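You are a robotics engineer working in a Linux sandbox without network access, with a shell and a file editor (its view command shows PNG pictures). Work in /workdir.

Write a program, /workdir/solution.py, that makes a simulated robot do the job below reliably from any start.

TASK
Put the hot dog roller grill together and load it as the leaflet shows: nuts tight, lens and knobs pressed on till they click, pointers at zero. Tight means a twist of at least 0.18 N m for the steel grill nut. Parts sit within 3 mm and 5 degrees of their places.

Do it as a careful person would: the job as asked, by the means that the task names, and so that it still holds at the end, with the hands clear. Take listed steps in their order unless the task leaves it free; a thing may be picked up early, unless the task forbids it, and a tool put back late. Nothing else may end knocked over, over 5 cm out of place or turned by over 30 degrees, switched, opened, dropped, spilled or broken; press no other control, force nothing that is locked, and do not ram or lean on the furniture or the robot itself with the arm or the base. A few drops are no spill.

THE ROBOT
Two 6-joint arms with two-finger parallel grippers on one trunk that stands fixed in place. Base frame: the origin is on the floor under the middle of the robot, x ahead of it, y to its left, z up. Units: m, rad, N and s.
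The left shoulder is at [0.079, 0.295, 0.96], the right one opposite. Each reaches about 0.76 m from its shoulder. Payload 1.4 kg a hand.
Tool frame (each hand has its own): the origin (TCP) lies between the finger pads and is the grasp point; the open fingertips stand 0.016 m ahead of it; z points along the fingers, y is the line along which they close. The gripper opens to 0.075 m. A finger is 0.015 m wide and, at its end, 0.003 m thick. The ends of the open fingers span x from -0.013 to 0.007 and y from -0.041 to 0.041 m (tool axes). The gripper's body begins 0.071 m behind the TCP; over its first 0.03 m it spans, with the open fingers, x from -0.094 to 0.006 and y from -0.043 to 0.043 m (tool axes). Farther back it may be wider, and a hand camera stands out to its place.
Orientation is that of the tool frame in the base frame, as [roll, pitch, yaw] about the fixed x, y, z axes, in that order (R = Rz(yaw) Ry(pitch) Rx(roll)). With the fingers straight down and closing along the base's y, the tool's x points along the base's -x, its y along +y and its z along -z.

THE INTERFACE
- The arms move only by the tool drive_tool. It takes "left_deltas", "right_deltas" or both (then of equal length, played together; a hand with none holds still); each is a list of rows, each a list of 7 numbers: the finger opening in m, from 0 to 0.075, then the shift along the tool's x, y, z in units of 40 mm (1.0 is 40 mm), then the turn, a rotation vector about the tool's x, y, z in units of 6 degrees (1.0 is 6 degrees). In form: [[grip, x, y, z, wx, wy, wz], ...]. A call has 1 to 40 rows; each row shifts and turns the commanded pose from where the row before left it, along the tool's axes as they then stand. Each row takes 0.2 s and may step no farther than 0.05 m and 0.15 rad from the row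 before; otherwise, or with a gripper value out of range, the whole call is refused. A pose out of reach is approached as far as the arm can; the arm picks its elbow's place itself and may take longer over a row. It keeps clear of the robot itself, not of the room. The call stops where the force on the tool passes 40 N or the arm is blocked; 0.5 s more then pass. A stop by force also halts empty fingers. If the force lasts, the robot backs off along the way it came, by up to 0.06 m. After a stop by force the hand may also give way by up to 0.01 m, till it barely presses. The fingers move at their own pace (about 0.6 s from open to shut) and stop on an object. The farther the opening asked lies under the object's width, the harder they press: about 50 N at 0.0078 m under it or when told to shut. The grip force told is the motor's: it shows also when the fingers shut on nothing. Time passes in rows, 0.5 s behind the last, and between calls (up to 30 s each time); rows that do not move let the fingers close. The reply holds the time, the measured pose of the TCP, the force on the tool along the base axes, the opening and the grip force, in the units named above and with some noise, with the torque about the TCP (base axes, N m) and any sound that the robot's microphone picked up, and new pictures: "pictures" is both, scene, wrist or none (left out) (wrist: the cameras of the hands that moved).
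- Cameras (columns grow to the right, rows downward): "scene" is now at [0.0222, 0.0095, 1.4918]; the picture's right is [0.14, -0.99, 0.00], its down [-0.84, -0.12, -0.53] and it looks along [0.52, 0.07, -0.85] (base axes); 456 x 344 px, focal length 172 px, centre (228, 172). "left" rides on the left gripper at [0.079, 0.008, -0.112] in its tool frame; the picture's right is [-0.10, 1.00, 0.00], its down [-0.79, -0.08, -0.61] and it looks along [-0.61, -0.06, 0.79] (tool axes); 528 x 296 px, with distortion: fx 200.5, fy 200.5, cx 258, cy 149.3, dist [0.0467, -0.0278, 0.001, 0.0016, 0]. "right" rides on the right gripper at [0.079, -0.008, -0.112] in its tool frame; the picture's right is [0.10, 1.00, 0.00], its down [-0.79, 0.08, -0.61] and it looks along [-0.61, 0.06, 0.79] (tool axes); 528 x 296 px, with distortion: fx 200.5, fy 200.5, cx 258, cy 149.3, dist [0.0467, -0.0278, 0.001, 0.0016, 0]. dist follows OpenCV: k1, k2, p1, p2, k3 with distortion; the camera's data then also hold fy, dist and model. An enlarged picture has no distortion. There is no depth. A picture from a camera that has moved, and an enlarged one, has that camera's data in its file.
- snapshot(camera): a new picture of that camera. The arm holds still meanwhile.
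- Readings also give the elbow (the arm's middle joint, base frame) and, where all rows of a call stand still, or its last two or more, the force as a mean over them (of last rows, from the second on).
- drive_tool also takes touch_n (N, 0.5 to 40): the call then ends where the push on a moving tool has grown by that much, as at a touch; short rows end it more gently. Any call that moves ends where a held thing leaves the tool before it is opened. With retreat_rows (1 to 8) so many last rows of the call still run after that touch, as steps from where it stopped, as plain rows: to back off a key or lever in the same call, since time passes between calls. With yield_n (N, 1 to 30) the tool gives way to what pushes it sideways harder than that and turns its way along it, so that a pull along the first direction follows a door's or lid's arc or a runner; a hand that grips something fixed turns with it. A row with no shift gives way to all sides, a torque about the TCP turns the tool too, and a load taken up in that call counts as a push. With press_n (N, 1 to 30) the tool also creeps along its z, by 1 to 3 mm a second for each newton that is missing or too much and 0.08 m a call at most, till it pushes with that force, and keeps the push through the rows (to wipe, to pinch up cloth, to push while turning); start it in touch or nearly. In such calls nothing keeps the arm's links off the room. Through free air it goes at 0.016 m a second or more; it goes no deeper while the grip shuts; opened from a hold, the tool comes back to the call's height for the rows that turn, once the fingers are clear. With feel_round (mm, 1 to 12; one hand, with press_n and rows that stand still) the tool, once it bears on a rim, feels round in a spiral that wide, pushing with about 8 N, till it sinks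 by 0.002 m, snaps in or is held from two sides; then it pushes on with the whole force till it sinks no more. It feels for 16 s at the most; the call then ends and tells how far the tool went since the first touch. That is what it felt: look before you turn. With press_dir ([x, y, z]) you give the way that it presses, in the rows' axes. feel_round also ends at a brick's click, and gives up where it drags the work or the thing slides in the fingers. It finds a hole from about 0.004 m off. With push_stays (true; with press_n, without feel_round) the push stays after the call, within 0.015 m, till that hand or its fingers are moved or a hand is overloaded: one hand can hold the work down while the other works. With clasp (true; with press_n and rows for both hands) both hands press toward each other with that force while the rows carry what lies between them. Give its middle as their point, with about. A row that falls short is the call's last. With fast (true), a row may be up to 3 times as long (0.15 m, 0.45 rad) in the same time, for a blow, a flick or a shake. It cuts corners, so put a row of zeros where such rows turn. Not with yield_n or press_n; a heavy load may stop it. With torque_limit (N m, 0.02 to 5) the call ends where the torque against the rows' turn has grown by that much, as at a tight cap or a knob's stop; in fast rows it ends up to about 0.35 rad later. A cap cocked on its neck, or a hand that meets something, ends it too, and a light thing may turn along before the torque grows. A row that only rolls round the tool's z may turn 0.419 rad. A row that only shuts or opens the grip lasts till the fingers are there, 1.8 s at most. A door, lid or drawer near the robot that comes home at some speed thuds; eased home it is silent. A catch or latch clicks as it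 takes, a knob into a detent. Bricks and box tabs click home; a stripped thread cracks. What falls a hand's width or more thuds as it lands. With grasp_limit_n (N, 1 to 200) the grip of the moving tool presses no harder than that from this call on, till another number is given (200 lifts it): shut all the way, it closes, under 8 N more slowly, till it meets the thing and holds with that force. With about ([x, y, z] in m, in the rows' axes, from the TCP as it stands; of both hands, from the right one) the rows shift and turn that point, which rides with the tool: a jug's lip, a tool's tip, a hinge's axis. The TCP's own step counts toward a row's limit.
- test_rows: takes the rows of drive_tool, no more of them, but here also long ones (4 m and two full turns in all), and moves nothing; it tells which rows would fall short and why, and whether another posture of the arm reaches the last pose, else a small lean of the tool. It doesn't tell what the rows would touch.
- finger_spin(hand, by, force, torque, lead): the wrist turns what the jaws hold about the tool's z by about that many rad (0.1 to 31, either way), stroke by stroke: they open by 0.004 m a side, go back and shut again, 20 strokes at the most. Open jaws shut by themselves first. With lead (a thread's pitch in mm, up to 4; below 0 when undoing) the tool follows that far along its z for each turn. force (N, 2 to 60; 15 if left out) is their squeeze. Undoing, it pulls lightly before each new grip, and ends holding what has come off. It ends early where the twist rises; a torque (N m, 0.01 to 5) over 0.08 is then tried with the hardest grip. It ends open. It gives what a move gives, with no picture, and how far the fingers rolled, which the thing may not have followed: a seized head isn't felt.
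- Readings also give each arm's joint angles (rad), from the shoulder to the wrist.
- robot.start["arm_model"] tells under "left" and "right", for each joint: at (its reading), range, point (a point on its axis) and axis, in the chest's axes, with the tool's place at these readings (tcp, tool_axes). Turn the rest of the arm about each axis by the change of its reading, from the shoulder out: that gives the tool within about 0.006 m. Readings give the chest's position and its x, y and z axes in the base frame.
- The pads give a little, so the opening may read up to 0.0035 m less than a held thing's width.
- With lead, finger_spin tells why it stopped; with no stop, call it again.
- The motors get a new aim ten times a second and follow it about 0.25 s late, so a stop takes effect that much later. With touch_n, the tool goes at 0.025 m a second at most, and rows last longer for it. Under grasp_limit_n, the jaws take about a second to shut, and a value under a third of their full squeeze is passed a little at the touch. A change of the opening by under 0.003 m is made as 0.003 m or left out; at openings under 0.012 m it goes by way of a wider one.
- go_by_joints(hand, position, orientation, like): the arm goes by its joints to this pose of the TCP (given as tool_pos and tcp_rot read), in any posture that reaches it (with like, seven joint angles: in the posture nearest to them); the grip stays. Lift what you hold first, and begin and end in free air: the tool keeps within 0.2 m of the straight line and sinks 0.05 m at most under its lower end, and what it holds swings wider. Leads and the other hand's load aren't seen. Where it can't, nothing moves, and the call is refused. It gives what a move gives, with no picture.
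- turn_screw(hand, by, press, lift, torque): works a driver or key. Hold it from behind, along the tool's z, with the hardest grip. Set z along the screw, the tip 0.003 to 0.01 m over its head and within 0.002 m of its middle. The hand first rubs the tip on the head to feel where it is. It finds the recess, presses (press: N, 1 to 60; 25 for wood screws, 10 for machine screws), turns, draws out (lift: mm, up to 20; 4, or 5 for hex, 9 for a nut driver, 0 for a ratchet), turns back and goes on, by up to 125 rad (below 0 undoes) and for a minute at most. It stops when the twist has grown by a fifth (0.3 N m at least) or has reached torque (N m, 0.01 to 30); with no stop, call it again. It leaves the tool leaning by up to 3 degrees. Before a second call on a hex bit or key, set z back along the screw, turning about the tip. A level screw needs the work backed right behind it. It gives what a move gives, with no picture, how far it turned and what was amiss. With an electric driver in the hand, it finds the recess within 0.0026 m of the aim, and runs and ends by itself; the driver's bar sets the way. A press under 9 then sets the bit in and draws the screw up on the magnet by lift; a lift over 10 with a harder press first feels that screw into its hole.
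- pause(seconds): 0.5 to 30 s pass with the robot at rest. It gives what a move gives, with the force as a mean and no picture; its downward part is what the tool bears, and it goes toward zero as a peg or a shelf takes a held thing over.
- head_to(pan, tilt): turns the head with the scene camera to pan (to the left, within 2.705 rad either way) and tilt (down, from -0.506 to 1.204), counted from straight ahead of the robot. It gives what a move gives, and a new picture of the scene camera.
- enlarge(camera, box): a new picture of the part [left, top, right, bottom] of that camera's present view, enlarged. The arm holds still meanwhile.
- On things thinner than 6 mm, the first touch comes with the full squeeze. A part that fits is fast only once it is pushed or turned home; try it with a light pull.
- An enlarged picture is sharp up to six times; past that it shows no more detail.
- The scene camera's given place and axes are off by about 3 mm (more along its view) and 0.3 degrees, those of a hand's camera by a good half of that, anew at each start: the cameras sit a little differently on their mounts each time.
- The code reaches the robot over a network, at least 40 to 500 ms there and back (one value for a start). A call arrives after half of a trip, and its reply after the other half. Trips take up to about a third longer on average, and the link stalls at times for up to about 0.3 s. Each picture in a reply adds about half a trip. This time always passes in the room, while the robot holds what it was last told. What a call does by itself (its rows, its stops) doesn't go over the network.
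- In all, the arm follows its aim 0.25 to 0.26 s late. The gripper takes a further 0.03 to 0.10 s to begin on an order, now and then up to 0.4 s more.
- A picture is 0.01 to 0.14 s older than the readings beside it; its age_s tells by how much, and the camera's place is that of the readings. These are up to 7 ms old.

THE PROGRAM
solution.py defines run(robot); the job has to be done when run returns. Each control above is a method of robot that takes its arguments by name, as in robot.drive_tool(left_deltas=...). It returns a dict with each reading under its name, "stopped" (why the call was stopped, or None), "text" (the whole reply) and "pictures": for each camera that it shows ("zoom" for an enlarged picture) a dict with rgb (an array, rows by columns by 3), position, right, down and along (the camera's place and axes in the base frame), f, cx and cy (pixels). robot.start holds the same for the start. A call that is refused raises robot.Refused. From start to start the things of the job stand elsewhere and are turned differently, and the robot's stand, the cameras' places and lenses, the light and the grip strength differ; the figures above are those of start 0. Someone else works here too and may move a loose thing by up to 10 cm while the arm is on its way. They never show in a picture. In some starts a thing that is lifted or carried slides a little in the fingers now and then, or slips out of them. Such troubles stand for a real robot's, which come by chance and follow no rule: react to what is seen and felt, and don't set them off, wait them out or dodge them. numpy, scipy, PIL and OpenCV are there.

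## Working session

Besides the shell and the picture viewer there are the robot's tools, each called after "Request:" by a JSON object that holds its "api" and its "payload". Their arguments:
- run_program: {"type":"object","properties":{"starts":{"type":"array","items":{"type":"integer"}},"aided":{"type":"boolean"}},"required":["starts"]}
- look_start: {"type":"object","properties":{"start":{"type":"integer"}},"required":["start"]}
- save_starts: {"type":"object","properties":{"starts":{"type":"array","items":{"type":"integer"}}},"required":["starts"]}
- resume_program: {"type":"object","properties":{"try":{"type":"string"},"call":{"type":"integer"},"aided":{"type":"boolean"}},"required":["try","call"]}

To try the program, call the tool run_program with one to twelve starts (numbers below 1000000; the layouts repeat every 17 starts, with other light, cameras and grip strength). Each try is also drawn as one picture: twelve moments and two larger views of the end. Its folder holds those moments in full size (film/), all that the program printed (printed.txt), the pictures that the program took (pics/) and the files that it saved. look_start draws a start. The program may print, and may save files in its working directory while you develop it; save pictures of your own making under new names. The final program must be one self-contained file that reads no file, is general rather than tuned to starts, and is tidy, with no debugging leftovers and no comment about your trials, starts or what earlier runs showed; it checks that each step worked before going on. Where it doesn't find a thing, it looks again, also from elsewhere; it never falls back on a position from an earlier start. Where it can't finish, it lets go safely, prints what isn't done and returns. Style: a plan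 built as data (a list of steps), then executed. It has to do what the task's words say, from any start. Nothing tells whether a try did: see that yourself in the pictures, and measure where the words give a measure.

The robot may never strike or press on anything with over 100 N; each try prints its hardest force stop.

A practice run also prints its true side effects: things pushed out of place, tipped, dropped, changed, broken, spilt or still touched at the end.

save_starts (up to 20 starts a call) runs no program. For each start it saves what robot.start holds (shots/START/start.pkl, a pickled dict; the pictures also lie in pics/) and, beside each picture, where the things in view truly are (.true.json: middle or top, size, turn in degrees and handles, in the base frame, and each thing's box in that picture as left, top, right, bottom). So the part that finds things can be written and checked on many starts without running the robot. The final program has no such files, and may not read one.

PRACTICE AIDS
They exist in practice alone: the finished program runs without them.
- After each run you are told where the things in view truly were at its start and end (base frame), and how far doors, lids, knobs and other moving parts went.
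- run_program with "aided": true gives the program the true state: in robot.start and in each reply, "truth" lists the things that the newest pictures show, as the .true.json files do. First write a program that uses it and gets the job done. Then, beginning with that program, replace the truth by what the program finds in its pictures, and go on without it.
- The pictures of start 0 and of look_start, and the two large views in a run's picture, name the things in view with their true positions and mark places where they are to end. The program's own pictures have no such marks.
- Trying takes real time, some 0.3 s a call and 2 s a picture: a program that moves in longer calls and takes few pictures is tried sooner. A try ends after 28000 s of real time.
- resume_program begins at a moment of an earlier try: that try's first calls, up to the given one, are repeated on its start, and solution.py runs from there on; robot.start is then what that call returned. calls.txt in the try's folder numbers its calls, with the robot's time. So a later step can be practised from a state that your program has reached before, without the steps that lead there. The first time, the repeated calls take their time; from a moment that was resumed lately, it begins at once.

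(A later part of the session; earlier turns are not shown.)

```bash
cd /workdir; cat src/c_kit.py src/d_vision.py
```

```text
# ---------------------------------------------------------------- the kit (mm; x away from the user, y to the left)

BED_X, DECK_Z, WALL_Z, AXLE_Z = 26.5, 45, 85, 76
SLOT_XS = BED_X + 30 * np.arange(-2, 3)
STUD_Y, STUD_Z, PIN_X = 112, 111, 55
SHAFT_X, SHAFT_Y, SHAFT_Z, LAMP_Z = -87.5, 55, 57, 54
BRACKET_X, BRACKET_Z = -59.5, 75
COVER_HEIGHT = 12


def grill_shape():
    s = Shape()
    r = 4
    x, y, heights = 107.5 - r, 132 - r, (6 + r, DECK_Z - r)
    s.solid([(i * (x + a * r), j * (y + b * r), z + k * c * r)
             for i in SIGNS for j in SIGNS for z, k in zip(heights, (-1, 1))
             for a, b, c in ((1, 0, 0), (0, 1, 0), (0, 0, 1), (.7, .7, 0), (.7, 0, .7), (0, .7, .7))])
    for i, z in itertools.product(SIGNS, heights):
        s.outline((i * x, -y, z), (i * x, y, z), r).outline((-x, i * y, z), (x, i * y, z), r)
    for i, j in itertools.product(SIGNS, SIGNS):
        s.outline((i * x, j * y, heights[0]), (i * x, j * y, heights[1]), r)
    lamp = (SHAFT_X, 0, DECK_Z), (SHAFT_X, 0, LAMP_Z)
    s.rod(*lamp, 5).ring(lamp[0], 5).ring(lamp[1], 5)
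    for j in SIGNS:
        a, b = BED_X + j * 67, BED_X + j * 71
        s.box((a, b), (-85, 85), (DECK_Z, 50), False)
        s.line((a, -85, 50), (b, -85, 50), (b, 85, 50), (a, 85, 50), (a, -85, 50))
        a, b = BED_X - 76, BED_X + 76
        s.box((a, b), (j * 104.1, j * 132), (DECK_Z, WALL_Z - 0.3))
        s.box((a, b), (j * 90, j * 104.1), (DECK_Z, 72), False)
        s.line((a, j * 90, 72), (a, j * 90, DECK_Z), (b, j * 90, DECK_Z), (b, j * 90, 72))
        for k in range(-3, 3):
            p, q = max(BED_X + 30 * k + 4.6, a), min(BED_X + 30 * k + 25.4, b)
            tooth = [(p, 72), (p, 80), (p + 3, WALL_Z), (q - 3, WALL_Z), (q, 80), (q, 72)]
            face = [(u, j * 90, w) for u, w in tooth]
            s.prism(face, (0, j * 14, 0), False).line(*face, *[(q + 9.2, j * 90, 72)] * (k < 2))
            for u, w in tooth[2:4]:
                s.line((u, j * 90, w), (u, j * 104, w))
        for u, top in ((BED_X, STUD_Z), (BED_X - PIN_X, 95), (BED_X + PIN_X, 95)):
            s.rod((u, j * STUD_Y, WALL_Z), (u, j * STUD_Y, top - 1), 3).ring((u, j * STUD_Y, top), 2)
        foot, neck, top = ((SHAFT_X, j * SHAFT_Y, z) for z in (DECK_Z, SHAFT_Z - 1, SHAFT_Z))
        s.rod(foot, neck, 4).ring(neck, 4).ring(top, 3)
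        s.box((BRACKET_X - 6.7, BRACKET_X + 6.7), (j * 80.2, j * 95.8), (DECK_Z, BRACKET_Z - 0.2))
        s.line(*[(BRACKET_X + u, j * v, BRACKET_Z - 0.2) for u, v in ((-2.7, 80), (-2.7, 91), (2.7, 91), (2.7, 80))])
    return s


def pan_shape():
    s = Shape().box((-82, 82), (-61, 61), (0, 2), False)
    for j in SIGNS:
        s.box((-83, 83), (j * 63.5, j * 64.8), (3.8, 15.2), False)
        s.box((j * 84.5, j * 85.8), (-62, 62), (3.8, 15.2), False)
        for r, z, up, out in ((0.8, 15.2, EZ, 0), (3.8, 3.8, -EZ, j)):
            s.outline((-80, j * (65 - r), z), (80, j * (65 - r), z), r, up + out * EY)
            s.outline((j * (86 - r), -59, z), (j * (86 - r), 59, z), r, up + out * EX)
    return s


def roller_shape():
    s = Shape().rod((-87.3, 0, 0), (87.3, 0, 0), 10.9)
    for j in SIGNS:
        s.rod((j * 88.3, 0, 0), (j * 102, 0, 0), 3.95)
        for x, radius in ((87.3, 10.9), (88.3, 9.9), (102, 3.95), (103, 2.95)):
            s.ring((j * x, 0, 0), radius, EX)
    return s


def cover_shape():
    s = Shape().box((-76, 76), (-20, 20), (0, COVER_HEIGHT))
    for x in (-PIN_X, 0, PIN_X):
        s.ring((x, 0, COVER_HEIGHT), 3.5)
    return s


def nut_shape():
    s = Shape().outline((0, 0, 6.2), (0, 0, 16.8), 14.6).drum((0, 0, 6.2), (0, 0, 18), 14.3, 14)
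    s.rod((0, 0, 0), (0, 0, 6.2), 8.3)
    for z, radius in ((0, 8.3), (6.2, 14.6), (18, 14), (18, 3.25)):
        s.ring((0, 0, z), radius)
    return s


def lens_shape():
    s = Shape().rod((0, 0, 0), (0, 0, 9), 10.65).ring((0, 0, 0), 10.65).ball((0, 0, 9), 10.65, EZ)
    return s.drum((0, 0, 9), (0, 0, 15), 10.3, 8.5).drum((0, 0, 15), (0, 0, 19), 8.5, 3)


def knob_shape():
    s = Shape().rod((0, 0, 0.8), (0, 0, 10.5), 14.8).rod((0, 0, 10.5), (0, 0, 19.85), 14.4)
    s.drum((0, 0, 19.85), (0, 0, 22), 14.4, 12.4)
    for z, radius in ((0.8, 14.8), (19.85, 14.4), (22, 12.4)):
        s.ring((0, 0, z), radius)
    return s


def pointer_shape():
    """The white bar on a knob."""
    return Shape().line((2, 1.3, 22.1), (11.5, 1.3, 22.1)).line((2, -1.3, 22.1), (11.5, -1.3, 22.1))


def guard_shape():
    return Shape().box((-90, 90), (-2, 2), (0, 66)).box((-90, 90), (-2.9, 2.9), (66, 76))


def wiener_shape():
    s = Shape().rod((-65, 0, 0), (65, 0, 0), 9.8)
    for j in SIGNS:
        s.ball((j * 65, 0, 0), 9.8, j * EX).drum((j * 65, 0, 0), (j * 73, 0, 0), 9.5, 5)
    return s


def leaflet_shape():
    """The leaflet on its plinth, and the wall behind it."""
    s = Shape().line((0, -210, 76), (0, 210, 76), (153, 210, 335), (153, -210, 335), (0, -210, 76))
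    s.prism([(0, -210, 76), (153, -210, 335), (190, -210, 335), (190, -210, 76)], (0, 420, 0), False)
    return s.box((0, 190), (-189, 189), (0, 76), False).box((190, 240), (-900, 900), (0, 600), False)


def neighbours_shape():
    """The room left to whatever stands beside the work, in the leaflet's frame."""
    return Shape().box((-370, 190), (520, 900), (0, 110), False).box((-370, 190), (-900, -510), (0, 170), False)


def rack_shape():
    """The piece of the rack under one roller, in the roller's frame."""
    s = Shape().box((-89, 89), (-25, 25), (-20, -14), False)
    for j in SIGNS:
        s.box((j * 89, j * 104), (-25, 25), (-20, 1), False)
    return s


def tray_shape():
    """The piece of the tray under one wiener, in the wiener's frame."""
    return Shape().box((-85, 85), (-25, 25), (-16, -10), False)


def holder_shape():
    return Shape().box((-56, 56), (-19, 19), (-4, 18), False)


# ---------------------------------------------------------------- the hand (mm, in the tool frame)

TIP_Z = 16
FINGER_CUTS = [(TIP_Z, -6.5, 3.0), (5, -15, 4.6), (-5, -23, 6.2), (-20, -37, 11), (-40, -58, 19), (-56, -94, 23),
               (-72, -94, 25)]  # height, back edge, thickness


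def hand_shape(opening):
    s, half = Shape(), opening / MM / 2
    for j, piece in itertools.product(SIGNS, zip(FINGER_CUTS, FINGER_CUTS[1:])):
        s.solid([(x, j * (half + y), z) for z, back, thick in piece for x in (back, 7) for y in (0, thick)])
    return s.box((-94, 7), (-43, 43), (-88, -68), False).drum((-43.7, 0, -88), (-43.7, 0, -200), 30)


def finger_outlines(opening):
    """The outlines of the fingers as the hand's camera sees them."""
    s, half = Shape(), opening / MM / 2
    outer = [(7, 17.3, -35), (7, 10.85, -20), (7, 5.9, -5), (7, 4.5, 5), (7, 2.5, TIP_Z)]
    inner = [(7, 0, TIP_Z), (-4.6, 0, TIP_Z), (-11.8, 0, 8), (-18.4, 0, 0), (-24.6, 0, -10), (-35.1, 0, -25)]
    for j in SIGNS:
        s.line(*[(x, j * (half + y), z) for x, y, z in outer + inner])
    return s


def finger_points(opening):
    """Points all over the lower part of the fingers."""
    heights, backs, thicks = np.array(FINGER_CUTS[::-1], float).T
    z, u, v, j = grid((16, 13, 10, 7, 3, -1, -6, -12, -19, -27, -36), np.linspace(0, 1, 5), (0, 1), SIGNS)
    x = 7 + u * (np.interp(z, heights, backs) - 7)
    return np.c_[x, j * (opening / MM / 2 + v * np.interp(z, heights, thicks)), z] * MM


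def body_points(opening):
    """Points on the rest of the hand: the roots of the fingers, the body, the camera and the wrist."""
    root = opening / MM / 2 + 22
    parts = [grid(np.linspace(-70, 7, 6), np.linspace(-root, root, 5), [-48]),
             grid(np.linspace(-94, 7, 7), np.linspace(-1, 1, 7) * max(45, root), (-66, -100)),
             grid((20, 40, 60), (-15, 15), [-105]), grid((70, 94), (-22, 0, 22), (-99, -128)),
             grid((-78, -44, -10), (-34, 0, 34), (-130, -165, -200))]
    return np.concatenate([np.c_[tuple(p)] for p in parts]) * MM


# ---------------------------------------------------------------- fitting shapes to pictures

def camera_pose(picture):
    axes = np.array([picture["right"], picture["down"], picture["along"]], float).T
    return pose(Rotation.from_matrix(axes).as_matrix(), picture["position"])


class View:
    """One picture without distortion, and the pose of its camera in the frame of the work.

    Screens are (shape, pose, margin) of whatever may hide things.
    """

    def __init__(self, picture, camera=None):
        self.camera = camera_pose(picture) if camera is None else camera
        self.f = picture["f"]
        self.centre = np.array([picture["cx"], picture["cy"]]) - 0.5
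        self.rgb = np.ascontiguousarray(picture["rgb"][..., :3])
        if picture.get("dist") is not None:
            K = np.array([[self.f, 0, self.centre[0]], [0, self.f, self.centre[1]], [0, 0, 1]])
            size = self.rgb.shape[1::-1]
            maps = cv2.initUndistortRectifyMap(K, np.array(picture["dist"], float), None, K, size, cv2.CV_32FC1)
            self.rgb = cv2.remap(self.rgb, *maps, cv2.INTER_LINEAR, borderMode=cv2.BORDER_REPLICATE)
        self.size = np.array(self.rgb.shape[1::-1])
        mix = np.array([[0.33, 0.5, 0.17], [0.6, -0.6, 0], [0.35, 0.35, -0.7]], np.float32)
        tone = 255 * (self.rgb.astype(np.float32) / 255) ** 0.8
        self.image = cv2.GaussianBlur(tone @ mix.T, (0, 0), 0.8)
        self.maps, self.screens = {}, []

    def project(self, points):
        c = apply(inv(self.camera), points)
        return c[..., :2] / np.maximum(c[..., 2:], 1e-3) * self.f + self.centre

    def rays(self, pixels):
        d = (np.asarray(pixels, float) - self.centre) / self.f
        return np.concatenate([d, np.ones_like(d[..., :1])], axis=-1) @ self.camera[:3, :3].T

    def at_height(self, pixels, z):
        d = self.rays(pixels)
        return self.camera[:3, 3] + d * ((z - self.camera[2, 3]) / d[..., 2:])

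    def holds(self, pixels, margin=3):
        return np.all((pixels >= margin) & (pixels <= self.size - 1 - margin), axis=-1)

    def hidden(self, points, screens=()):
        """Which points lie behind the given screens or the view's own."""
        hidden = np.zeros(len(points), bool)
        for shape, T, margin in [*screens, *self.screens]:
            hidden[~hidden] = shape.hides(apply(inv(T), self.camera[:3, 3]), apply(inv(T), points[~hidden]), margin)
        return hidden

    def sample(self, image, pixels):
        flat = pixels.reshape(len(pixels), -1, 2).astype(np.float32)
        out = cv2.remap(image, flat[..., 0], flat[..., 1], cv2.INTER_LINEAR, borderMode=cv2.BORDER_REPLICATE)
        return out.reshape(pixels.shape[:-1] + image.shape[2:])

    def edge_maps(self, reach):
        """For each of 12 directions, how clear an edge across it lies near each pixel (0 to 1)."""
        if None not in self.maps:
            gx, gy = (cv2.Sobel(self.image, cv2.CV_32F, i, 1 - i) / 8 for i in (1, 0))
            xx, xy, yy = (cv2.GaussianBlur((a * b).sum(axis=2), (0, 0), 1.0)
                          for a, b in ((gx, gx), (gx, gy), (gy, gy)))
            strength = np.sqrt(np.hypot(xx - yy, 2 * xy))
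            angle = 0.5 * np.arctan2(2 * xy, xx - yy)
            crest = strength / (cv2.dilate(strength, np.ones((5, 5), np.uint8)) + 0.3)
            clear = crest ** 2 * strength ** 2 / (strength ** 2 + 6.0)
            self.maps[None] = [clear * np.cos(angle - k * np.pi / 12) ** 16 for k in range(12)]
        if reach not in self.maps:
            disc = cv2.getStructuringElement(cv2.MORPH_ELLIPSE, (2 * reach + 1,) * 2)
            self.maps[reach] = np.array([cv2.GaussianBlur(cv2.dilate(m, disc), (0, 0), 0.5 + 0.6 * reach)
                                         for m in self.maps[None]])
        return self.maps[reach]

    def normals(self, points, steps):
        pixels = self.project(points)
        along = self.project(points + steps) - pixels
        return pixels, unit(along[..., ::-1] * (1, -1)), norm(along)

    def visible(self, shape, T, screens=(), spacing=5.0):
        """Evenly spaced edge points of the shape at T that this picture shows, in the shape's frame."""
        eye = apply(inv(T), self.camera[:3, 3])
        points, steps = shape.edges(eye)
        pixels, _, length = self.normals(apply(T, points), steps @ T[:3, :3].T)
        ahead = apply(inv(self.camera) @ T, points)[:, 2] > 0.02
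        run = np.cumsum(length * (self.holds(pixels) & ahead)) // spacing
        keep = np.flatnonzero(np.diff(run, prepend=0) > 0)
        keep = keep[~shape.hides(eye, points[keep], -0.15 * MM)]
        keep = keep[~self.hidden(apply(T, points[keep]), screens)]
        return points[keep], steps[keep]

    def nearest_edges(self, pixels, normals, reach):
        """Along each normal: how far off the likeliest edge lies, and how clear it is (0 to 1)."""
        n = int(np.ceil(reach)) + 2
        s = np.arange(-n, n + 1.0)
        tangents = normals[:, ::-1] * (1, -1)
        patch = self.sample(self.image, pixels[:, None, None] + s[:, None, None] * normals[:, None, None]
                            + np.array([-1.5, 0, 1.5])[:, None] * tangents[:, None, None])
        profile = patch.mean(axis=2)
        slope = norm(profile[:, 2:] - profile[:, :-2]) / 2
        askew = norm(patch[:, 2:-2, 2] - patch[:, 2:-2, 0]) / 3
        before, here, after = slope[:, :-2], slope[:, 1:-1], slope[:, 2:]
        clear = here ** 2 / (here ** 2 + 6.0) * (here >= before) * (here > after) * (askew < 0.6 * here)
        place = s[2:-2] + 0.5 * (after - before) / np.maximum(2 * here - before - after, 1e-6) * (clear > 0)
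        best = np.argmax(clear * here ** 0.3 * np.exp(-2 * (place / reach) ** 2), axis=1)
        rows = np.arange(len(pixels))
        return place[rows, best], clear[rows, best] * self.holds(pixels)


class Fit:
    """A pose found in pictures, its covariance, and the share of its edges that the pictures bear out."""

    def __init__(self, T, covariance, share, count):
        self.T, self.covariance, self.share, self.count = T, covariance, share, count


def rate_poses(shape, poses, views, screens=(), reach=2, spacing=8.0, like=None):
    """How well the edges of the shape meet the pictures' edges at each of many like poses."""
    total, count = np.zeros(len(poses)), 0
    for view in views:
        points, steps = view.visible(shape, poses[len(poses) // 2] if like is None else like, screens, spacing)
        if not len(points):
            continue
        maps = view.edge_maps(reach)
        for i in range(0, len(poses), 2000):
            turns = poses[i:i + 2000, :3, :3].transpose(0, 2, 1)
            pixels, normals, _ = view.normals(points @ turns + poses[i:i + 2000, None, :3, 3], steps @ turns)
            k = np.rint(np.arctan2(normals[..., 1], normals[..., 0]) * 12 / np.pi).astype(int) % 12
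            u, v = np.clip(np.rint(pixels), 0, view.size - 1).astype(int).transpose(2, 0, 1)
            total[i:i + 2000] += np.where(view.holds(pixels), maps[k, v, u], 0.2).sum(axis=1)
        count += len(points)
    return total / max(count, 1)


def refine(shape, T, views, prior, covariance, screens=(), reaches=(8, 6, 4, 3, 2.5, 2, 2), spacing=5.0):
    """Pull the shape's edges onto the pictures' edges, from T on, held near the prior pose."""
    weight_of_prior = np.linalg.inv(covariance)
    for i, reach in enumerate(reaches):
        if i % 3 == 0:
            seen = [view.visible(shape, T, screens, spacing) for view in views]
        rows, errors, clears = [np.zeros((0, 6))], [np.zeros(0)], [np.zeros(0)]
        for view, (points, steps) in zip(views, seen):
            if len(points):
                world = apply(T, points)
                pixels, normals, _ = view.normals(world, steps @ T[:3, :3].T)
                error, clear = view.nearest_edges(pixels, normals, reach)
                rows.append(pixel_rates(view, world, pixels, normals, T[:3, 3]))
                errors.append(error)
                clears.append(clear)
        J, error, clear = np.concatenate(rows), np.concatenate(errors), np.concatenate(clears)
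        away, d = offset(prior, T), np.zeros(6)
        for _ in range(4):
            left = error - J @ d
            w = clear / (1 + (left / (0.35 * reach)) ** 2) ** 2 / (0.6 * reach) ** 2
            information = J.T @ (J * w[:, None]) + weight_of_prior
            d = np.linalg.solve(information, J.T @ (w * error) - weight_of_prior @ away)
        T = nudged(T, d)
    share = np.mean(clear * np.exp(-(left / 1.2) ** 2)) if len(error) else 0.0
    return Fit(T, np.linalg.inv(information), share, len(error))


def pixel_rates(view, points, pixels, normals, centre):
    """How each pixel moves along its normal as the points are nudged about centre."""
    R = view.camera[:3, :3]
    depth = (points - view.camera[:3, 3]) @ R[:, 2]
    pull = np.c_[normals * view.f, -((pixels - view.centre) * normals).sum(axis=1)] / depth[:, None] @ R.T
    return np.c_[pull, np.cross(points - centre, pull)]


def locate(shape, prior, covariance, views, screens=(), enough=0.72, samples=2000):
    """Search the poses that the covariance allows around the prior, and refine the best of them."""
    first = refine(shape, prior, views, prior, covariance, screens)
    if first.share >= enough or not first.count:
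        return first
    random = np.random.default_rng(0)
    values, vectors = np.linalg.eigh(covariance)
    root = vectors * np.sqrt(np.maximum(values, 0))
    kept = np.zeros((1, 6))
    for scale, reach in ((1.0, 6), (0.4, 3), (0.15, 2)):
        z = np.r_[kept, kept[random.integers(len(kept), size=samples)] + scale * random.normal(size=(samples, 6))]
        poses = nudged(prior, z @ root.T)
        score = rate_poses(shape, poses, views, screens, reach, 14.0, prior) - 0.003 * (z ** 2).sum(axis=1)
        best = np.argsort(-score)[:20]
        kept = z[best]
    fits = [refine(shape, T, views, prior, covariance, screens) for T in poses[best[:3]]]
    whiten = np.linalg.inv(root)
    return max([first, *fits], key=lambda fit: fit.share - 0.003 * norm(whiten @ offset(prior, fit.T)) ** 2)


def zoom_box(wide, points, most):
    """The part of a wide view, of its own proportions, that shows the points; at most so many times enlarged."""
    points = points[apply(inv(wide.camera), points)[:, 2] > 0.02]
    pixels = np.clip(wide.project(points), 0, wide.size) if len(points) else np.array([(0, 0), wide.size])
    low, high = pixels.min(axis=0), pixels.max(axis=0)
    size = wide.size * np.clip(((high - low) / wide.size).max(), 1 / most, 0.9)
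    corner = np.clip((low + high - size) / 2, 0, wide.size - size)
    return [int(c) for c in (*corner, *(corner + size))]


def padded(points, margin):
    return (np.reshape(points, (-1, 1, 3)) + margin * np.r_[np.eye(3), -np.eye(3)]).reshape(-1, 3)


def stitch(views, frame, x, y):
    """One picture, from straight above at 1 mm a pixel, of the ranges x and y of a frame, out of views with one eye."""
    eye = apply(inv(frame), views[0].camera[:3, 3])
    rows, columns = np.arange(x[1], x[0], -MM), np.arange(y[1], y[0], -MM)
    points = apply(frame, np.c_[tuple(grid(rows, columns, [0]))]).reshape(len(rows), -1, 3)
    total, weight = np.zeros(points.shape, np.float32), np.full(points.shape[:2] + (1,), 1e-6, np.float32)
    for view in views:
        pixels = view.project(points)
        inside = np.minimum(pixels, view.size - 1 - pixels).min(axis=2, keepdims=True).clip(0, 60) ** 2
        total += inside * view.sample(view.rgb, pixels)
        weight += inside
    picture = dict(rgb=(total / weight).astype(np.uint8), f=eye[2] / MM,
                   cx=(y[1] - eye[1]) / MM + 0.5, cy=(x[1] - eye[0]) / MM + 0.5)
    return View(picture, frame @ pose(np.array([-EY, -EX, -EZ]).T, eye))
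```

```bash
cd /workdir; cat src/e_kinematics.py src/f_kinds.py src/k_plan.py
```

```text
# ---------------------------------------------------------------- kinematics of the arms

SIDES = {"left": 1, "right": -1}
SHOULDER = np.array([0.06, 0.3, 0.96])
HUB, UPPER_ARM, FOREARM, WRIST, PALM, ASIDE, ELBOW_ZERO = 0.02, 0.264, 0.2523, 0.074, 0.1664, 0.0437, 0.2404
LEAST_BEND = 0.11
JOINT_MIN = np.array([-1.5, -1.535, 0.035, -1.535, 0.035, -2.059])
JOINT_MAX = np.array([1.9, 2.059, 3.054, 1.535, 3.106, 2.059])
JOINT_STIFFNESS = np.array([80, 80, 80, 10, 10, 10.0])
PARKED = np.array([-1.0, -0.3, 2.0, 1.4, 1.57, 0])
RAISED = np.array([-0.6, -0.5, 1.3, 0.6, 1.57, 0])
READY = np.array([0, 0.0, 1.75, 0.95, 1.57, 0])
CHEST = Shape().box((-90, 90), (-385, 385), (860, 895), False)
FINGERS_DOWN = turn(EY, np.pi)


def shoulder(side):
    return SHOULDER * (1, SIDES[side], 1)


def links(side, q):
    """The poses of the elbow, the wrist and the tool."""
    s, q = SIDES[side], np.moveaxis(np.asarray(q, float), -1, 0)
    elbow = at(*shoulder(side)) @ turn(EZ, -s * q[0]) @ at(x=HUB) @ turn(EY, q[1]) @ at(z=UPPER_ARM)
    wrist = elbow @ turn(EY, q[2] - ELBOW_ZERO) @ at(z=FOREARM) @ turn(EY, q[3] + ELBOW_ZERO)
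    tool = wrist @ at(z=WRIST) @ turn(EX, s * (np.pi / 2 - q[4])) @ turn(EZ, -s * q[5]) @ at(ASIDE, 0, PALM)
    return elbow, wrist, tool


def forward(side, q):
    return links(side, q)[2]


def inverse(side, T):
    """The joint angles for a pose of the tool, and how far (m) it lies inside the arm's range."""
    s, R = SIDES[side], T[..., :3, :3]
    w = T[..., :3, 3] - R @ (ASIDE, 0, PALM) - shoulder(side)
    swing = np.arctan2(w[..., 1], w[..., 0])
    local = turn(EZ, -swing) @ pose(R)
    pitch = np.arctan2(local[..., 0, 2], local[..., 2, 2]) % (2 * np.pi)
    lean = -np.arcsin(np.clip(local[..., 1, 2], -1, 1))
    roll = heading(turn(EX, -lean) @ turn(EY, -pitch) @ local)
    out, up = norm(w[..., :2]) - HUB - WRIST * np.sin(pitch), w[..., 2] - WRIST * np.cos(pitch)
    span = np.hypot(out, up)
    bend = np.arccos(np.clip((span ** 2 - UPPER_ARM ** 2 - FOREARM ** 2) / (2 * UPPER_ARM * FOREARM), -1, 1))
    bend = np.maximum(bend, LEAST_BEND)
    upper = np.arctan2(out, up) - np.arctan2(FOREARM * np.sin(bend), UPPER_ARM + FOREARM * np.cos(bend))
    q = np.stack([-s * swing, upper, bend + ELBOW_ZERO, pitch - upper - bend - ELBOW_ZERO, np.pi / 2 - s * lean,
                  -s * roll], axis=-1)
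    to_limits = np.minimum(q - JOINT_MIN, JOINT_MAX - q).min(axis=-1)
    return q, np.minimum(UPPER_ARM + FOREARM - span, 0.1 * to_limits)


def jacobian(side, q):
    return offset(forward(side, q), forward(side, q + 1e-6 * np.eye(6))).T / 1e-6


def pinch(point, yaw, tilt, depth):
    """Poses of the tool with its fingers level on both sides of a point and their lowest corner depth below it.

    The fingers point down and, by tilt, toward yaw; the camera is on the other side. In mm and degrees.
    """
    tilt = np.asarray(tilt) * DEG
    reach = TIP_Z - (depth - 7 * np.abs(np.sin(tilt))) / np.cos(tilt)
    return (at(*[np.asarray(c) * MM for c in point]) @ turn(EZ, np.asarray(yaw) * DEG) @ FINGERS_DOWN
            @ turn(EY, -tilt) @ at(z=-reach * MM))


def arm_shape(side, q, opening=0.075):
    """The bulk of an arm, in the base frame."""
    elbow, wrist, tool = links(side, q)
    joints = np.array([shoulder(side) - 0.03 * EZ, shoulder(side), elbow[:3, 3], wrist[:3, 3],
                       apply(tool, (-ASIDE, 0, -0.14))]) / MM
    s = Shape().add(hand_shape(opening).drum((0, 0, -115), (100, 0, -115), 30), tool)
    for a, b in zip(joints, joints[1:]):
        s.drum(a - 25 * unit(b - a), b + 25 * unit(b - a), 50)
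    return s


# ---------------------------------------------------------------- the kinds of parts, and finding them

TABLE_Z = 0.74
GRILL, LEAFLET, POINTER = grill_shape(), leaflet_shape(), pointer_shape()

# Ranges of brightness, green to red and blue to red, each as a multiple of the table's.
BLACK = (0.05, 0.62), (1.02, 1.5), (1.22, 2.6)
STEEL = (0.55, 2.0), (0.9, 1.5), (1.15, 2.3)
MEAT = (0.85, 2.0), (0.45, 0.82), (0.15, 0.8)
AMBER = (0.95, 2.0), (0.68, 1.1), (0.0, 0.7)


def pinches(xs, y, z, depth, tilts, yaws=(0,)):
    """Grasps at points along a part's x, with the fingers depth below z (mm, degrees)."""
    x, yaw, tilt = grid(xs, yaws, tilts)
    return pinch((x, y, z), yaw, tilt, depth)


def rolls(angles):
    return (turn(EZ, [[0], [np.pi]]) @ turn(EX, np.asarray(angles) * DEG)).reshape(-1, 4, 4)


def twists(yaws, leans):
    yaw, lean = grid(yaws, leans)
    return turn(EZ, yaw * DEG) @ turn(EX, lean * DEG)


def catches(length, width, outward, top=()):
    """Points (x, y, z) where a fingertip can catch a rectangle, and the way (x, y) that it then moves them, if fixed."""
    sides = [(x * length, j * width, 6, 0, j) for x in np.arange(-0.8, 0.9, 0.2) for j in SIGNS]
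    ends = [(j * length, y * width, 6, j, 0) for y in ((-0.6, 0, 0.6) if width > 30 else [0]) for j in SIGNS]
    tops = [(x * length, 0, z, 0, 0) for x in (-0.72, 0.72) for z in top]
    return np.array(sides + ends + tops) * (MM, MM, MM, outward, outward)


@dataclass(eq=False)
class Kind:
    """A kind of part. Sizes are in mm, angles in degrees, forces in N."""
    name: str
    count: int
    shape: Shape
    colour: tuple
    face: tuple  # half the length and width of the face that shows from above, and its height
    period: float  # the turn about the upright after which it looks the same; 0 if it is round
    holds: np.ndarray  # poses of the tool on it
    twins: np.ndarray  # turns that leave it the same
    width: float  # between the fingers
    play: float  # room between each finger and the part as they come
    entry: float  # how high over its place it first meets the grill
    weight: float
    proud: float = 0  # how high over its place it rests until it is fastened
    squeeze: float = 200
    unguided: bool = False  # nothing on the grill sets its place along its length
    stand: Shape = None  # what it is laid out on
    rest: float = 0  # height of its origin over the table, as it is laid out
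    twists: np.ndarray = field(default_factory=lambda: np.eye(4)[None])  # turns that closing fingers may give it
    catches: np.ndarray = ()

    def lying(self):
        """The height (m) of its origin as it rests on the bare table."""
        return -np.concatenate(self.shape.corners)[:, 2].min()


TILTS = np.r_[-30:10:10, 10:46:5]
ALL_ROUND = turn(EZ, np.arange(0, 360, 10) * DEG)
PAN = Kind("drip pan", 1, pan_shape(), BLACK, face=(86, 65, 16), period=180,
           holds=np.r_[pinches(np.arange(-75, 76, 15), -64.25, 16, 9.5, TILTS, (0, 180)),
                       turn(EZ, 90 * DEG) @ pinches(np.arange(-54, 55, 18), -85.25, 16, 9.5, TILTS, (0, 180))],
           twins=rolls([0]), width=2, play=10, entry=40, weight=1.4, unguided=True,
           twists=twists((0, -12, 12), (0, 8, 16)), catches=catches(84, 63, 1))
ROLLER = Kind("roller", 5, roller_shape(), STEEL, face=(88, 11, 0), period=180,
              holds=pinches((-32, -24), 0, 0, 7, TILTS), twins=rolls(np.arange(-48, 49, 6)), width=22, play=7,
              entry=17, weight=1.3, stand=rack_shape(), rest=20)
COVER = Kind("axle cover", 2, cover_shape(), BLACK, face=(76, 20, 8), period=180,
             holds=pinches(np.arange(-68, 65, 8), 0, 12, 8.5, TILTS), twins=rolls([0]), width=40, play=16, entry=26,
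             weight=0.8, twists=twists(np.arange(-30, 31, 6), [0]), catches=catches(76, 20, -1, [COVER_HEIGHT]))
NUT = Kind("nut", 2, nut_shape(), STEEL, face=(14, 14, 15), period=0, holds=pinches([0], 0, 12, 6, TILTS),
           twins=ALL_ROUND, width=29.5, play=7, entry=14, weight=0.4, proud=6)
LENS = Kind("lens", 1, lens_shape(), AMBER, face=(10, 10, 9), period=0, holds=pinches([0], 0, 6, 2.5, TILTS),
            twins=ALL_ROUND, width=21, play=7, entry=9, weight=0.05, proud=1)
KNOB = Kind("knob", 2, knob_shape(), BLACK, face=(15, 15, 12), period=0,
            holds=pinches([0], 0, 12, 7, TILTS, np.arange(0, 360, 10)), twins=np.eye(4)[None], width=29.5, play=7,
            entry=12, weight=0.15, proud=1.5)
GUARD = Kind("splash guard", 1, guard_shape(), STEEL, face=(90, 4, 71), period=180,
             holds=pinches(np.arange(-70, 71, 10), 0, 76, 13, TILTS), twins=rolls([0]), width=6, play=12, entry=30,
             weight=1.0, stand=holder_shape(), rest=4)
WIENER = Kind("wiener", 4, wiener_shape(), MEAT, face=(73, 10, 0), period=180,
              holds=pinches((-40, -20, -10), 0, 0, 4, TILTS), twins=rolls(np.arange(-42, 43, 6)), width=20, play=6,
              entry=2, weight=0.45, squeeze=4, unguided=True, stand=tray_shape(), rest=16)
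KINDS = PAN, WIENER, COVER, ROLLER, NUT, KNOB, LENS, GUARD


def nearest_twin(kind, T, near):
    """Among the poses at which a thing looks as it does at T, the nearest to another pose."""
    return T @ kind.twins[norm(offset(T @ kind.twins, near)[:, 3:]).argmin()]


def colour_mask(view, colour):
    rgb = cv2.blur(view.rgb, (3, 3)).astype(np.float32) + 1
    traits = np.dstack([rgb[..., 0], rgb[..., 1] / rgb[..., 0], rgb[..., 2] / rgb[..., 0]])
    wood = (rgb[..., 0] > 90) & (np.abs(traits[..., 1:] - (0.76, 0.48)) < 0.11).all(axis=2)
    low, high = np.array(colour).T * np.median(traits[wood], axis=0)
    return cv2.GaussianBlur(((traits > low) & (traits < high)).all(axis=2).astype(np.float32), (0, 0), 2)


def propose(kind, view, spots, screens):
    """For each spot that it may rest on, the pose at which the kind's colour and edges fit best, and how well."""
    mask = colour_mask(view, kind.colour)
    length, width, height = kind.face
    tops = spots[::2] + (kind.rest + height) * MM * EZ
    for pixel in view.project(tops[view.hidden(tops, screens)]).astype(int).tolist():
        cv2.circle(mask, pixel, 4, 0.4, -1)
    face = np.c_[tuple(grid(np.linspace(-0.8, 0.8, 5) * (length - 3), np.array([-0.5, 0.5]) * width, [height]))] * MM

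    def tint(poses, probes):
        u, v = np.clip(np.rint(view.project(apply(poses, probes))), 0, view.size - 1).astype(int).T
        return mask[v, u].mean(axis=0)

    poses = shifted(pose(p=spots), kind.rest * MM * EZ)
    poses = poses[tint(poses, face * (10 / length, 1, 1)) > 0.35]
    blocks = np.unique(poses[:, :2, 3] // 0.15, axis=0, return_inverse=True)[1].ravel()
    turns = turn(EZ, np.arange(0, kind.period or 1, 3) * DEG)
    scores = np.zeros((len(turns), len(poses)))
    for score, T in zip(scores, turns):
        tints = tint(poses @ T, face)
        for block in np.unique(blocks[tints > 0.55]):
            chosen = (blocks == block) & (tints > 0.55)
            edges = rate_poses(kind.shape, poses[chosen] @ T, [view], reach=3, spacing=length / 6)
            score[chosen] = edges * np.sqrt(tints[chosen])
    return poses @ turns[scores.argmax(axis=0)], scores.max(axis=0)


def covered(kind, T, spots):
    """Which spots on the table lie under a thing of this kind at T, or close to it."""
    return (np.abs(apply(inv(T), spots)[:, :2]) < np.add(kind.face[:2], 14) * MM).all(axis=1)


def pointing(kind, view, T):
    """The turn about its own axis that takes a knob at T to where its pointer shows. Other things need none."""
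    if kind is not KNOB:
        return np.eye(4)
    poses = T @ turn(EZ, np.arange(0, 360, 3) * DEG)
    bar = np.c_[tuple(grid(np.arange(4, 12), (-0.8, 0, 0.8), [22]))] * MM
    best = poses[view.sample(view.image[..., 0], view.project(apply(poses, bar))).mean(axis=1).argmax()]
    fit = refine(POINTER, best, [view], best, spread(0.3, (0.01, 0.01, 4), best), reaches=(4, 3, 2), spacing=2)
    return turn(EZ, heading(inv(T) @ fit.T))


def search(kind, view, spots, screens, count, stands=()):
    """The poses of up to count things of the kind at some of the spots. Those in a row or a known stand are likelier."""
    poses, scores = propose(kind, view, spots, screens)
    found = []
    for _ in range(count + 7 if kind.stand else count + 4):
        if np.any(scores > 0.2):
            T, score = poses[scores.argmax()], scores.max()
            scores[covered(kind, T, poses[:, :3, 3])] = 0
            fit = locate(kind.shape, T, resting(kind, T, 4, 2), [view], screens, samples=600)
            found.append((fit.share * score ** 0.5 * (fit.count > 15), fit.T @ pointing(kind, view, fit.T)))
    if kind.stand:
        row = stands or [T for rating, T in found if rating > 0.3]
        mates = [sum(in_row(T, other) for other in row) for _, T in found]
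        found = [(rating + (0.08 if n > max(mates) / 2 else -0.04), T) for (rating, T), n in zip(found, mates)]
    return [T for rating, T in sorted(found, key=lambda f: -f[0])[:count] if rating > 0.28]


def in_row(T, other):
    """Whether two long things lie side by side, as in one stand."""
    between = inv(T) @ other
    return abs(between[0, 3]) < 0.018 and abs(between[1, 3]) < 0.215 and abs(between[1, 0]) < 0.09


def resting(kind, T, shift_mm, turn_deg):
    """Covariance of the pose of a thing that lies on the table or in its stand."""
    turns = 2.5 if kind is GUARD else 0.3, 0.3, turn_deg if kind.period else 0.01
    return spread((shift_mm, shift_mm, 0.4), turns, T)


# ---------------------------------------------------------------- the plan

@dataclass
class Step:
    """Put a part of a kind at a place in the grill's frame (mm, degrees), and fasten it."""
    name: str
    kind: Kind
    place: tuple
    fasten: str = ""  # the method of Job that fastens it
    drop: float = 0  # how far over its place it is let go


def make_plan():
    sides = ("left", 1), ("right", -1)
    return [
        Step("drip pan", PAN, (BED_X, 0, DECK_Z, 90)),
        *[Step(f"roller {i + 1}", ROLLER, (x, 0, AXLE_Z, 90)) for i, x in enumerate(SLOT_XS[::-1])],
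        *[Step(f"{side} axle cover", COVER, (BED_X, j * STUD_Y, WALL_Z, 0)) for side, j in sides],
        *[Step(f"{side} nut", NUT, (BED_X, j * STUD_Y, WALL_Z + COVER_HEIGHT, 0), "tighten") for side, j in sides],
        Step("lens", LENS, (SHAFT_X, 0, DECK_Z, 0), "press"),
        *[Step(f"{side} knob", KNOB, (SHAFT_X, j * SHAFT_Y, DECK_Z, 0), "press") for side, j in sides],
        Step("splash guard", GUARD, (BRACKET_X, 0, DECK_Z, 90)),
        *[Step(f"wiener {i + 1}", WIENER, (x - 15, 0, 90.7, 90), drop=8) for i, x in enumerate(SLOT_XS[:0:-1])],
    ]


def carry_out(job, step):
    thing = job.persist(job.put, step)
    if step.fasten:
        job.persist(getattr(job, step.fasten), step, thing, tries=3)


def run(robot):
    job, plan = Job(robot), make_plan()
    try:
        job.survey()
        while plan:
            carry_out(job, plan[0])
            plan.pop(0)
        print("The grill is put together and loaded.")
    except (Trouble, robot.Refused) as trouble:
        print(f"Stopped: {trouble}. Not done: {', '.join(step.name for step in plan)}.")
    finally:
        job.withdraw()
```

```bash
cd /workdir; cat src/g_arm.py src/h_head.py
```

```text
# ---------------------------------------------------------------- an arm, and what is known of its true pose

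class Trouble(Exception):
    """A step went wrong in a way that another try may mend."""


class Arm:
    """Moves one arm. A Kalman filter keeps the errors of its readings, of its camera's seat and of its grasp."""

    JOINTS, PLAY, BASE, MOUNT, GRIP = (slice(i, i + 6) for i in range(0, 30, 6))
    PLAY_SPREAD = np.array([0.1, 0.12, 0.15, 0.2, 0.2, 0.2]) * DEG
    BACKLASH = 0.12 * DEG
    MOST_LEAD = np.repeat((0.015, 2 * DEG), 3)

    def __init__(self, robot, side):
        self.robot, self.side = robot, side
        self.x, self.P = np.zeros(30), np.zeros((30, 30))
        self.P[self.JOINTS, self.JOINTS] = np.diag(np.array([0.8, 1.2, 1.5, 2.5, 2.5, 2.5]) * DEG) ** 2
        self.P[self.PLAY, self.PLAY] = np.diag(self.PLAY_SPREAD) ** 2
        self.P[self.BASE, self.BASE] = spread(5, 0.6)
        self.P[self.MOUNT, self.MOUNT] = spread(2.2, 0.25)
        self.reading = self.aim = self.read(robot.start)
        self.q, self.lash, self.lead = inverse(side, self.reading)[0], 0.0, np.zeros(6)
        self.sounds = ""
        self.note(robot.start)
        self.wide = View(robot.start["pictures"][side])
        self.mount = inv(self.reading) @ self.wide.camera
        self.opening, self.held, self.grip, self.calibrated = 0.075, None, np.eye(4), False

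    # -- what it knows

    def read(self, reply):
        return pose(Rotation.from_euler("xyz", reply[self.side + "_tcp_rot"]).as_matrix(),
                    reply[self.side + "_tool_pos"])

    def note(self, reply):
        """Take in the readings of a reply."""
        self.reply, self.reading = reply, self.read(reply)
        self.width, self.squeeze = (reply[self.side + key] for key in ("_gripper_width", "_gripper_force"))
        self.sounds += str(reply.get("heard", ""))
        self.force, self.moment = (np.array(reply[self.side + key]) for key in ("_contact_force", "_moment"))
        q = inverse(self.side, self.reading)[0]
        self.lash = np.clip(self.lash - (q[0] - self.q[0]), -self.BACKLASH, self.BACKLASH)
        kept = np.exp(-0.015 - norm(q - self.q) / (60 * DEG))
        scale = np.ones(30)
        scale[self.PLAY] = kept
        self.q, self.x, self.P = q, self.x * scale, self.P * np.outer(scale, scale)
        self.P[self.PLAY, self.PLAY] += np.diag(self.PLAY_SPREAD) ** 2 * (1 - kept ** 2)

    def base(self, x):
        return nudged(at(*shoulder(self.side)), x[..., self.BASE]) @ at(*-shoulder(self.side))

    def tool(self, x=None):
        x = self.x if x is None else x
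        q = self.q + x[..., self.JOINTS] + x[..., self.PLAY] + self.lash * np.eye(6)[0]
        return self.base(x) @ forward(self.side, q)

    def camera(self, x=None):
        x = self.x if x is None else x
        return self.tool(x) @ nudged(self.mount, x[..., self.MOUNT])

    def in_hand(self, x=None):
        return nudged(self.grip, (self.x if x is None else x)[..., self.GRIP])

    def load(self, x=None):
        return self.tool(x) @ self.in_hand(x)

    def shape(self):
        return Shape().add(arm_shape(self.side, self.q + self.x[self.JOINTS], self.width), self.base(self.x))

    def set_grip(self, grip, covariance):
        self.grip, self.x[self.GRIP], self.P[self.GRIP], self.P[:, self.GRIP] = grip, 0, 0, 0
        self.P[self.GRIP, self.GRIP] = covariance

    def solve(self, T):
        """The readings of the joints at which the tool truly lies at T, and the room left in the arm's range."""
        q, true_room = inverse(self.side, inv(self.base(self.x)) @ T)
        q = q - self.x[self.JOINTS] - self.x[self.PLAY]
        stretch = (UPPER_ARM + FOREARM) * (1 - np.cos((q[..., 2] - ELBOW_ZERO).clip(0) / 2))
        room = np.minimum(stretch, 0.1 * np.minimum(q - JOINT_MIN, JOINT_MAX - q).min(axis=-1))
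        return q, np.minimum(room, true_room)

    # -- what it sees

    def view(self, points, most=4.0):
        self.wide.camera = self.camera()
        reply = self.robot.enlarge(camera=self.side, box=zoom_box(self.wide, points, most))
        return View(reply["pictures"]["zoom"], self.camera())

    def twist_about(self, point):
        """The torque on the tool about the upright through a point."""
        return (self.moment + np.cross(self.tool()[:3, 3] - point, self.force))[2]

    def observe(self, shape, place, views, slack, screens=(), least=0.4, riding=True, **search):
        """Fit a shape whose pose is place(state) to views, and learn from where it lies. Returns the fit or None."""
        start, camera = self.x.copy(), self.camera()

        def seen(x):
            x = x + np.r_[np.zeros((1, 30)), 1e-6 * np.eye(30)]
            T = np.broadcast_to(camera @ inv(self.camera(x)) @ place(x) if riding else place(x), (31, 4, 4))
            H = offset(T[0], T[1:]).T / 1e-6
            return T[0], H, H @ self.P @ H.T + slack

        prior, H, S = seen(start)
        fit = locate(shape, prior, S, views, screens, **search)
        if fit.share < least or fit.count < 12:
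            return None
        for _ in range(3):
            T, H, S = seen(self.x)
            gain = self.P @ H.T @ np.linalg.inv(S)
            self.x = start + gain @ (offset(T, fit.T) + H @ (self.x - start))
        self.P = self.P - gain @ (S - np.linalg.inv(np.linalg.inv(fit.covariance) + 1e-3 * np.linalg.inv(S))) @ gain.T
        if riding:
            fit.T = self.camera() @ inv(camera) @ fit.T
            for view in views:
                view.camera = self.camera()
        return fit

    # -- how it moves

    def drive(self, aims, **options):
        """Send the aim through the given poses. Raises Trouble where the robot stops or the load is gone."""
        poses = [self.aim]
        for aim in aims:
            way = offset(poses[-1], aim)
            count = int(max(norm(way[:3]) / 0.045, norm(way[3:]) / 0.145)) + 1
            poses += list(nudged(poses[-1], np.outer(np.arange(1, count + 1) / count, way)))
        for i in range(0, len(poses) - 1, 40):
            part = np.array(poses[i:i + 41])
            steps = offset(np.eye(4), inv(part[:-1]) @ part[1:]) / np.repeat((0.04, 6 * DEG), 3)
            rows = np.c_[np.full(len(steps), self.opening), steps].tolist()
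            self.note(self.robot.drive_tool(**{self.side + "_deltas": rows}, **options))
            self.aim = part[-1]
            if self.reply["stopped"]:
                self.aim, self.lead = self.reading, np.zeros(6)
                raise Trouble(self.reply["stopped"])
            if self.held and not self.grips(self.held.kind):
                raise Trouble(f"the {self.held.kind.name} is loose in the fingers")

    def heard_snap(self):
        return "snap" in self.sounds or "click" in self.sounds

    def grips(self, kind):
        return max(0.8, kind.width - 5) < self.width / MM < kind.width + 4 and self.squeeze > 1

    def swing(self, path, pace=0.025):
        """Go through the given joint angles, starting and ending gently."""
        path = np.array([inverse(self.side, self.aim)[0], *[q + self.give(q) for q in path]])
        fine = np.concatenate([np.linspace(a, b, 30) for a, b in zip(path, path[1:])])
        poses = forward(self.side, fine)
        steps = offset(poses[:-1], poses[1:])
        run = np.r_[0, np.cumsum(np.maximum(norm(steps[:, :3]) / pace, norm(steps[:, 3:]) / (4 * pace)) + 1e-9)]
        speeds = np.arange(int(run[-1]) + 5) + 1.0
        speeds = np.minimum(3, np.minimum(speeds, speeds[::-1]))
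        marks = np.cumsum(speeds) / speeds.sum() * run[-1]
        self.lead = np.zeros(6)
        self.drive(forward(self.side, np.array([np.interp(marks, run, joint) for joint in fine.T]).T))

    def aim_for(self, T, push=(0, 0, 0)):
        """The aim that brings the tool to T, bears its load and presses with push, as the joints are soft."""
        q = self.solve(T)[0]
        ahead = q[0] - self.q[0] - self.lash
        q[0] += self.BACKLASH * np.sign(ahead) if abs(ahead) > 0.03 * DEG else -self.lash
        give = self.give(q, np.r_[push, 0, 0, 0])
        q = inverse(self.side, nudged(forward(self.side, q), self.lead))[0] + give
        return forward(self.side, np.clip(q, JOINT_MIN, JOINT_MAX))

    def give(self, q, wrench=np.zeros(6)):
        """How far the joints give way to the load and to a force and torque that the tool exerts."""
        if self.held:
            lift = self.held.kind.weight * EZ
            wrench = wrench + np.r_[lift, np.cross(forward(self.side, q)[:3, :3] @ self.in_hand()[:3, 3], lift)]
        return jacobian(self.side, q).T @ wrench / JOINT_STIFFNESS

    def move(self, T, pace=0.012, push=(0, 0, 0)):
        """Take the tool straight to T. Returns the nudge by which it misses T."""
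        way = offset(self.aim, self.aim_for(T, push))
        count = int(max(norm(way[:3]) / pace, norm(way[3:]) / (5 * pace))) + 1
        self.drive(nudged(self.aim, np.outer(np.arange(1, count + 1) / count, way)))
        return offset(self.tool(), T)

    def follow(self, opening, poses, push=(0, 0, 0), **options):
        """Set the fingers, then take the tool through the poses. Returns the nudge by which it misses the last."""
        self.opening = opening
        self.drive([self.aim, *[self.aim_for(T, push) for T in poses]], **options)
        return offset(self.tool(), poses[-1])

    def above(self, T, height):
        """The pose of the tool that high over T, drawn in toward the shoulder where the arm is too short for it."""
        T = shifted(T, height * unit(EZ - T[2, 1] * T[:3, 1]))
        inward = unit((shoulder(self.side) - T[:3, 3]) * (1, 1, 0))
        return shifted(T, np.clip(0.004 - self.solve(T)[1], 0, 0.3 * height) * inward)

    def settle(self, T, sideways=1.0, upward=1.5, turned=0.6, tries=6):
        """Take the tool to T and correct it until it rests there within so many mm and degrees."""
        for _ in range(tries):
            miss = self.move(T)
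            if norm(miss[:2]) < sideways * MM and abs(miss[2]) < upward * MM and norm(miss[3:]) < turned * DEG:
                return True
            self.correct(miss)
        return False

    def correct(self, miss, gain=0.7):
        """Let the aim lead by more, where the tool falls short of its goal."""
        self.lead = (self.lead + gain * miss.clip(-0.012, 0.012)).clip(-self.MOST_LEAD, self.MOST_LEAD)

    def relax(self):
        """Stop pushing: aim at where the tool is."""
        self.lead = np.zeros(6)
        way = offset(self.aim, forward(self.side, self.q + self.give(self.q)))
        self.drive(nudged(self.aim, np.outer((0.3, 0.6, 0.85, 1), way)))

    def jaws(self, opening, **options):
        self.opening = float(np.clip(opening, 0, 0.075))
        self.drive(self.aim[None], **options)


# ---------------------------------------------------------------- the head camera

class Head:
    """The scene camera. Its pictures define the frame of the work, levelled by the grill."""

    def __init__(self, robot):
        self.robot, self.fix = robot, np.eye(4)
        self.wide = View(robot.start["pictures"]["scene"])

    def take(self, picture):
        return View(picture, camera_pose(picture) @ self.fix)

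    def face(self, point):
        d = point - self.wide.camera[:3, 3]
        reply = self.robot.head_to(pan=float(np.arctan2(d[1], d[0])),
                                   tilt=float(min(np.arctan2(-d[2], norm(d[:2])), 1.2)))
        self.wide = self.take(reply["pictures"]["scene"])

    def view(self, points):
        if self.wide.holds(self.wide.project(points), 0).mean() < 0.7:
            self.face(points.mean(axis=0))
        return self.take(self.robot.enlarge(camera="scene", box=zoom_box(self.wide, points, 6))["pictures"]["zoom"])

    def tiles(self, leaflet):
        """Enlarged pictures of the table before and beside the leaflet."""
        square = np.c_[tuple(grid((-0.16, 0, 0.16), (-0.17, 0, 0.17), [0]))]
        return [self.view(apply(leaflet, square + (x, y, 0))) for y in (-0.45, -0.15, 0.15, 0.45) for x in (-0.24, 0.04)]

    def find_leaflet(self, grill):
        """The pose of the leaflet, which stands behind the grill."""
        behind = grill @ at(x=0.12)
        view = self.view(padded(apply(behind, LEAFLET.corners[0]), 0.03))
        return locate(LEAFLET, behind, spread((15, 10, 0.2), (0.1, 0.1, 4), behind), [view], [(GRILL, grill, 0)]).T

    def find_grill(self):
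        """The pose of the grill. Where it doesn't show, the head turns to other parts of the table."""
        for point in ((0.55, 0, TABLE_Z), (0.45, -0.35, TABLE_Z), (0.45, 0.35, TABLE_Z)):
            self.face(point)
            grill = self.spot_grill(self.wide)
            if grill is not None:
                return grill
        raise Trouble("the grill is not to be seen")

    def spot_grill(self, wide):
        """The pose of the grill at the first red patch that its edges fit, or None."""
        red, green, blue = np.moveaxis(wide.rgb.astype(float) + 1, -1, 0)
        mask = cv2.morphologyEx((red > 2.3 * green).astype(np.uint8), cv2.MORPH_CLOSE, np.ones((5, 5)))
        _, _, stats, centres = cv2.connectedComponentsWithStats(mask)
        for i in 1 + np.argsort(-stats[1:, cv2.CC_STAT_AREA])[:3]:
            middle = wide.at_height(centres[i], TABLE_Z + 0.04)
            view = self.view(padded(middle, 0.2))
            x, y = grid(*[np.arange(-0.07, 0.071, 0.005)] * 2)
            best = []
            for yaw in np.arctan2(middle[1], middle[0]) + np.arange(-90, 91, 3) * DEG:
                poses = at(middle[0] + x, middle[1] + y, TABLE_Z) @ turn(EZ, yaw)
                score = rate_poses(GRILL, poses, [view], reach=3, spacing=25)
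                best.append((score.max(), poses[score.argmax()]))
            fits = [locate(GRILL, T, spread((5, 5, 4), (0.3, 0.3, 2)), [view])
                    for _, T in sorted(best, key=lambda b: -b[0])[:3]]
            fit = max(fits, key=lambda f: f.share)
            if fit.share > 0.45:
                view = self.view(apply(fit.T, np.concatenate(GRILL.corners)))
                T = refine(GRILL, fit.T, [view], level(fit.T, TABLE_Z), spread((5, 5, 4), (0.3, 0.3, 2))).T
                change = level(T, TABLE_Z) @ inv(T)
                self.fix = self.fix @ inv(view.camera) @ change @ view.camera
                self.wide.camera = change @ self.wide.camera
                return level(T, TABLE_Z)
        return None
```

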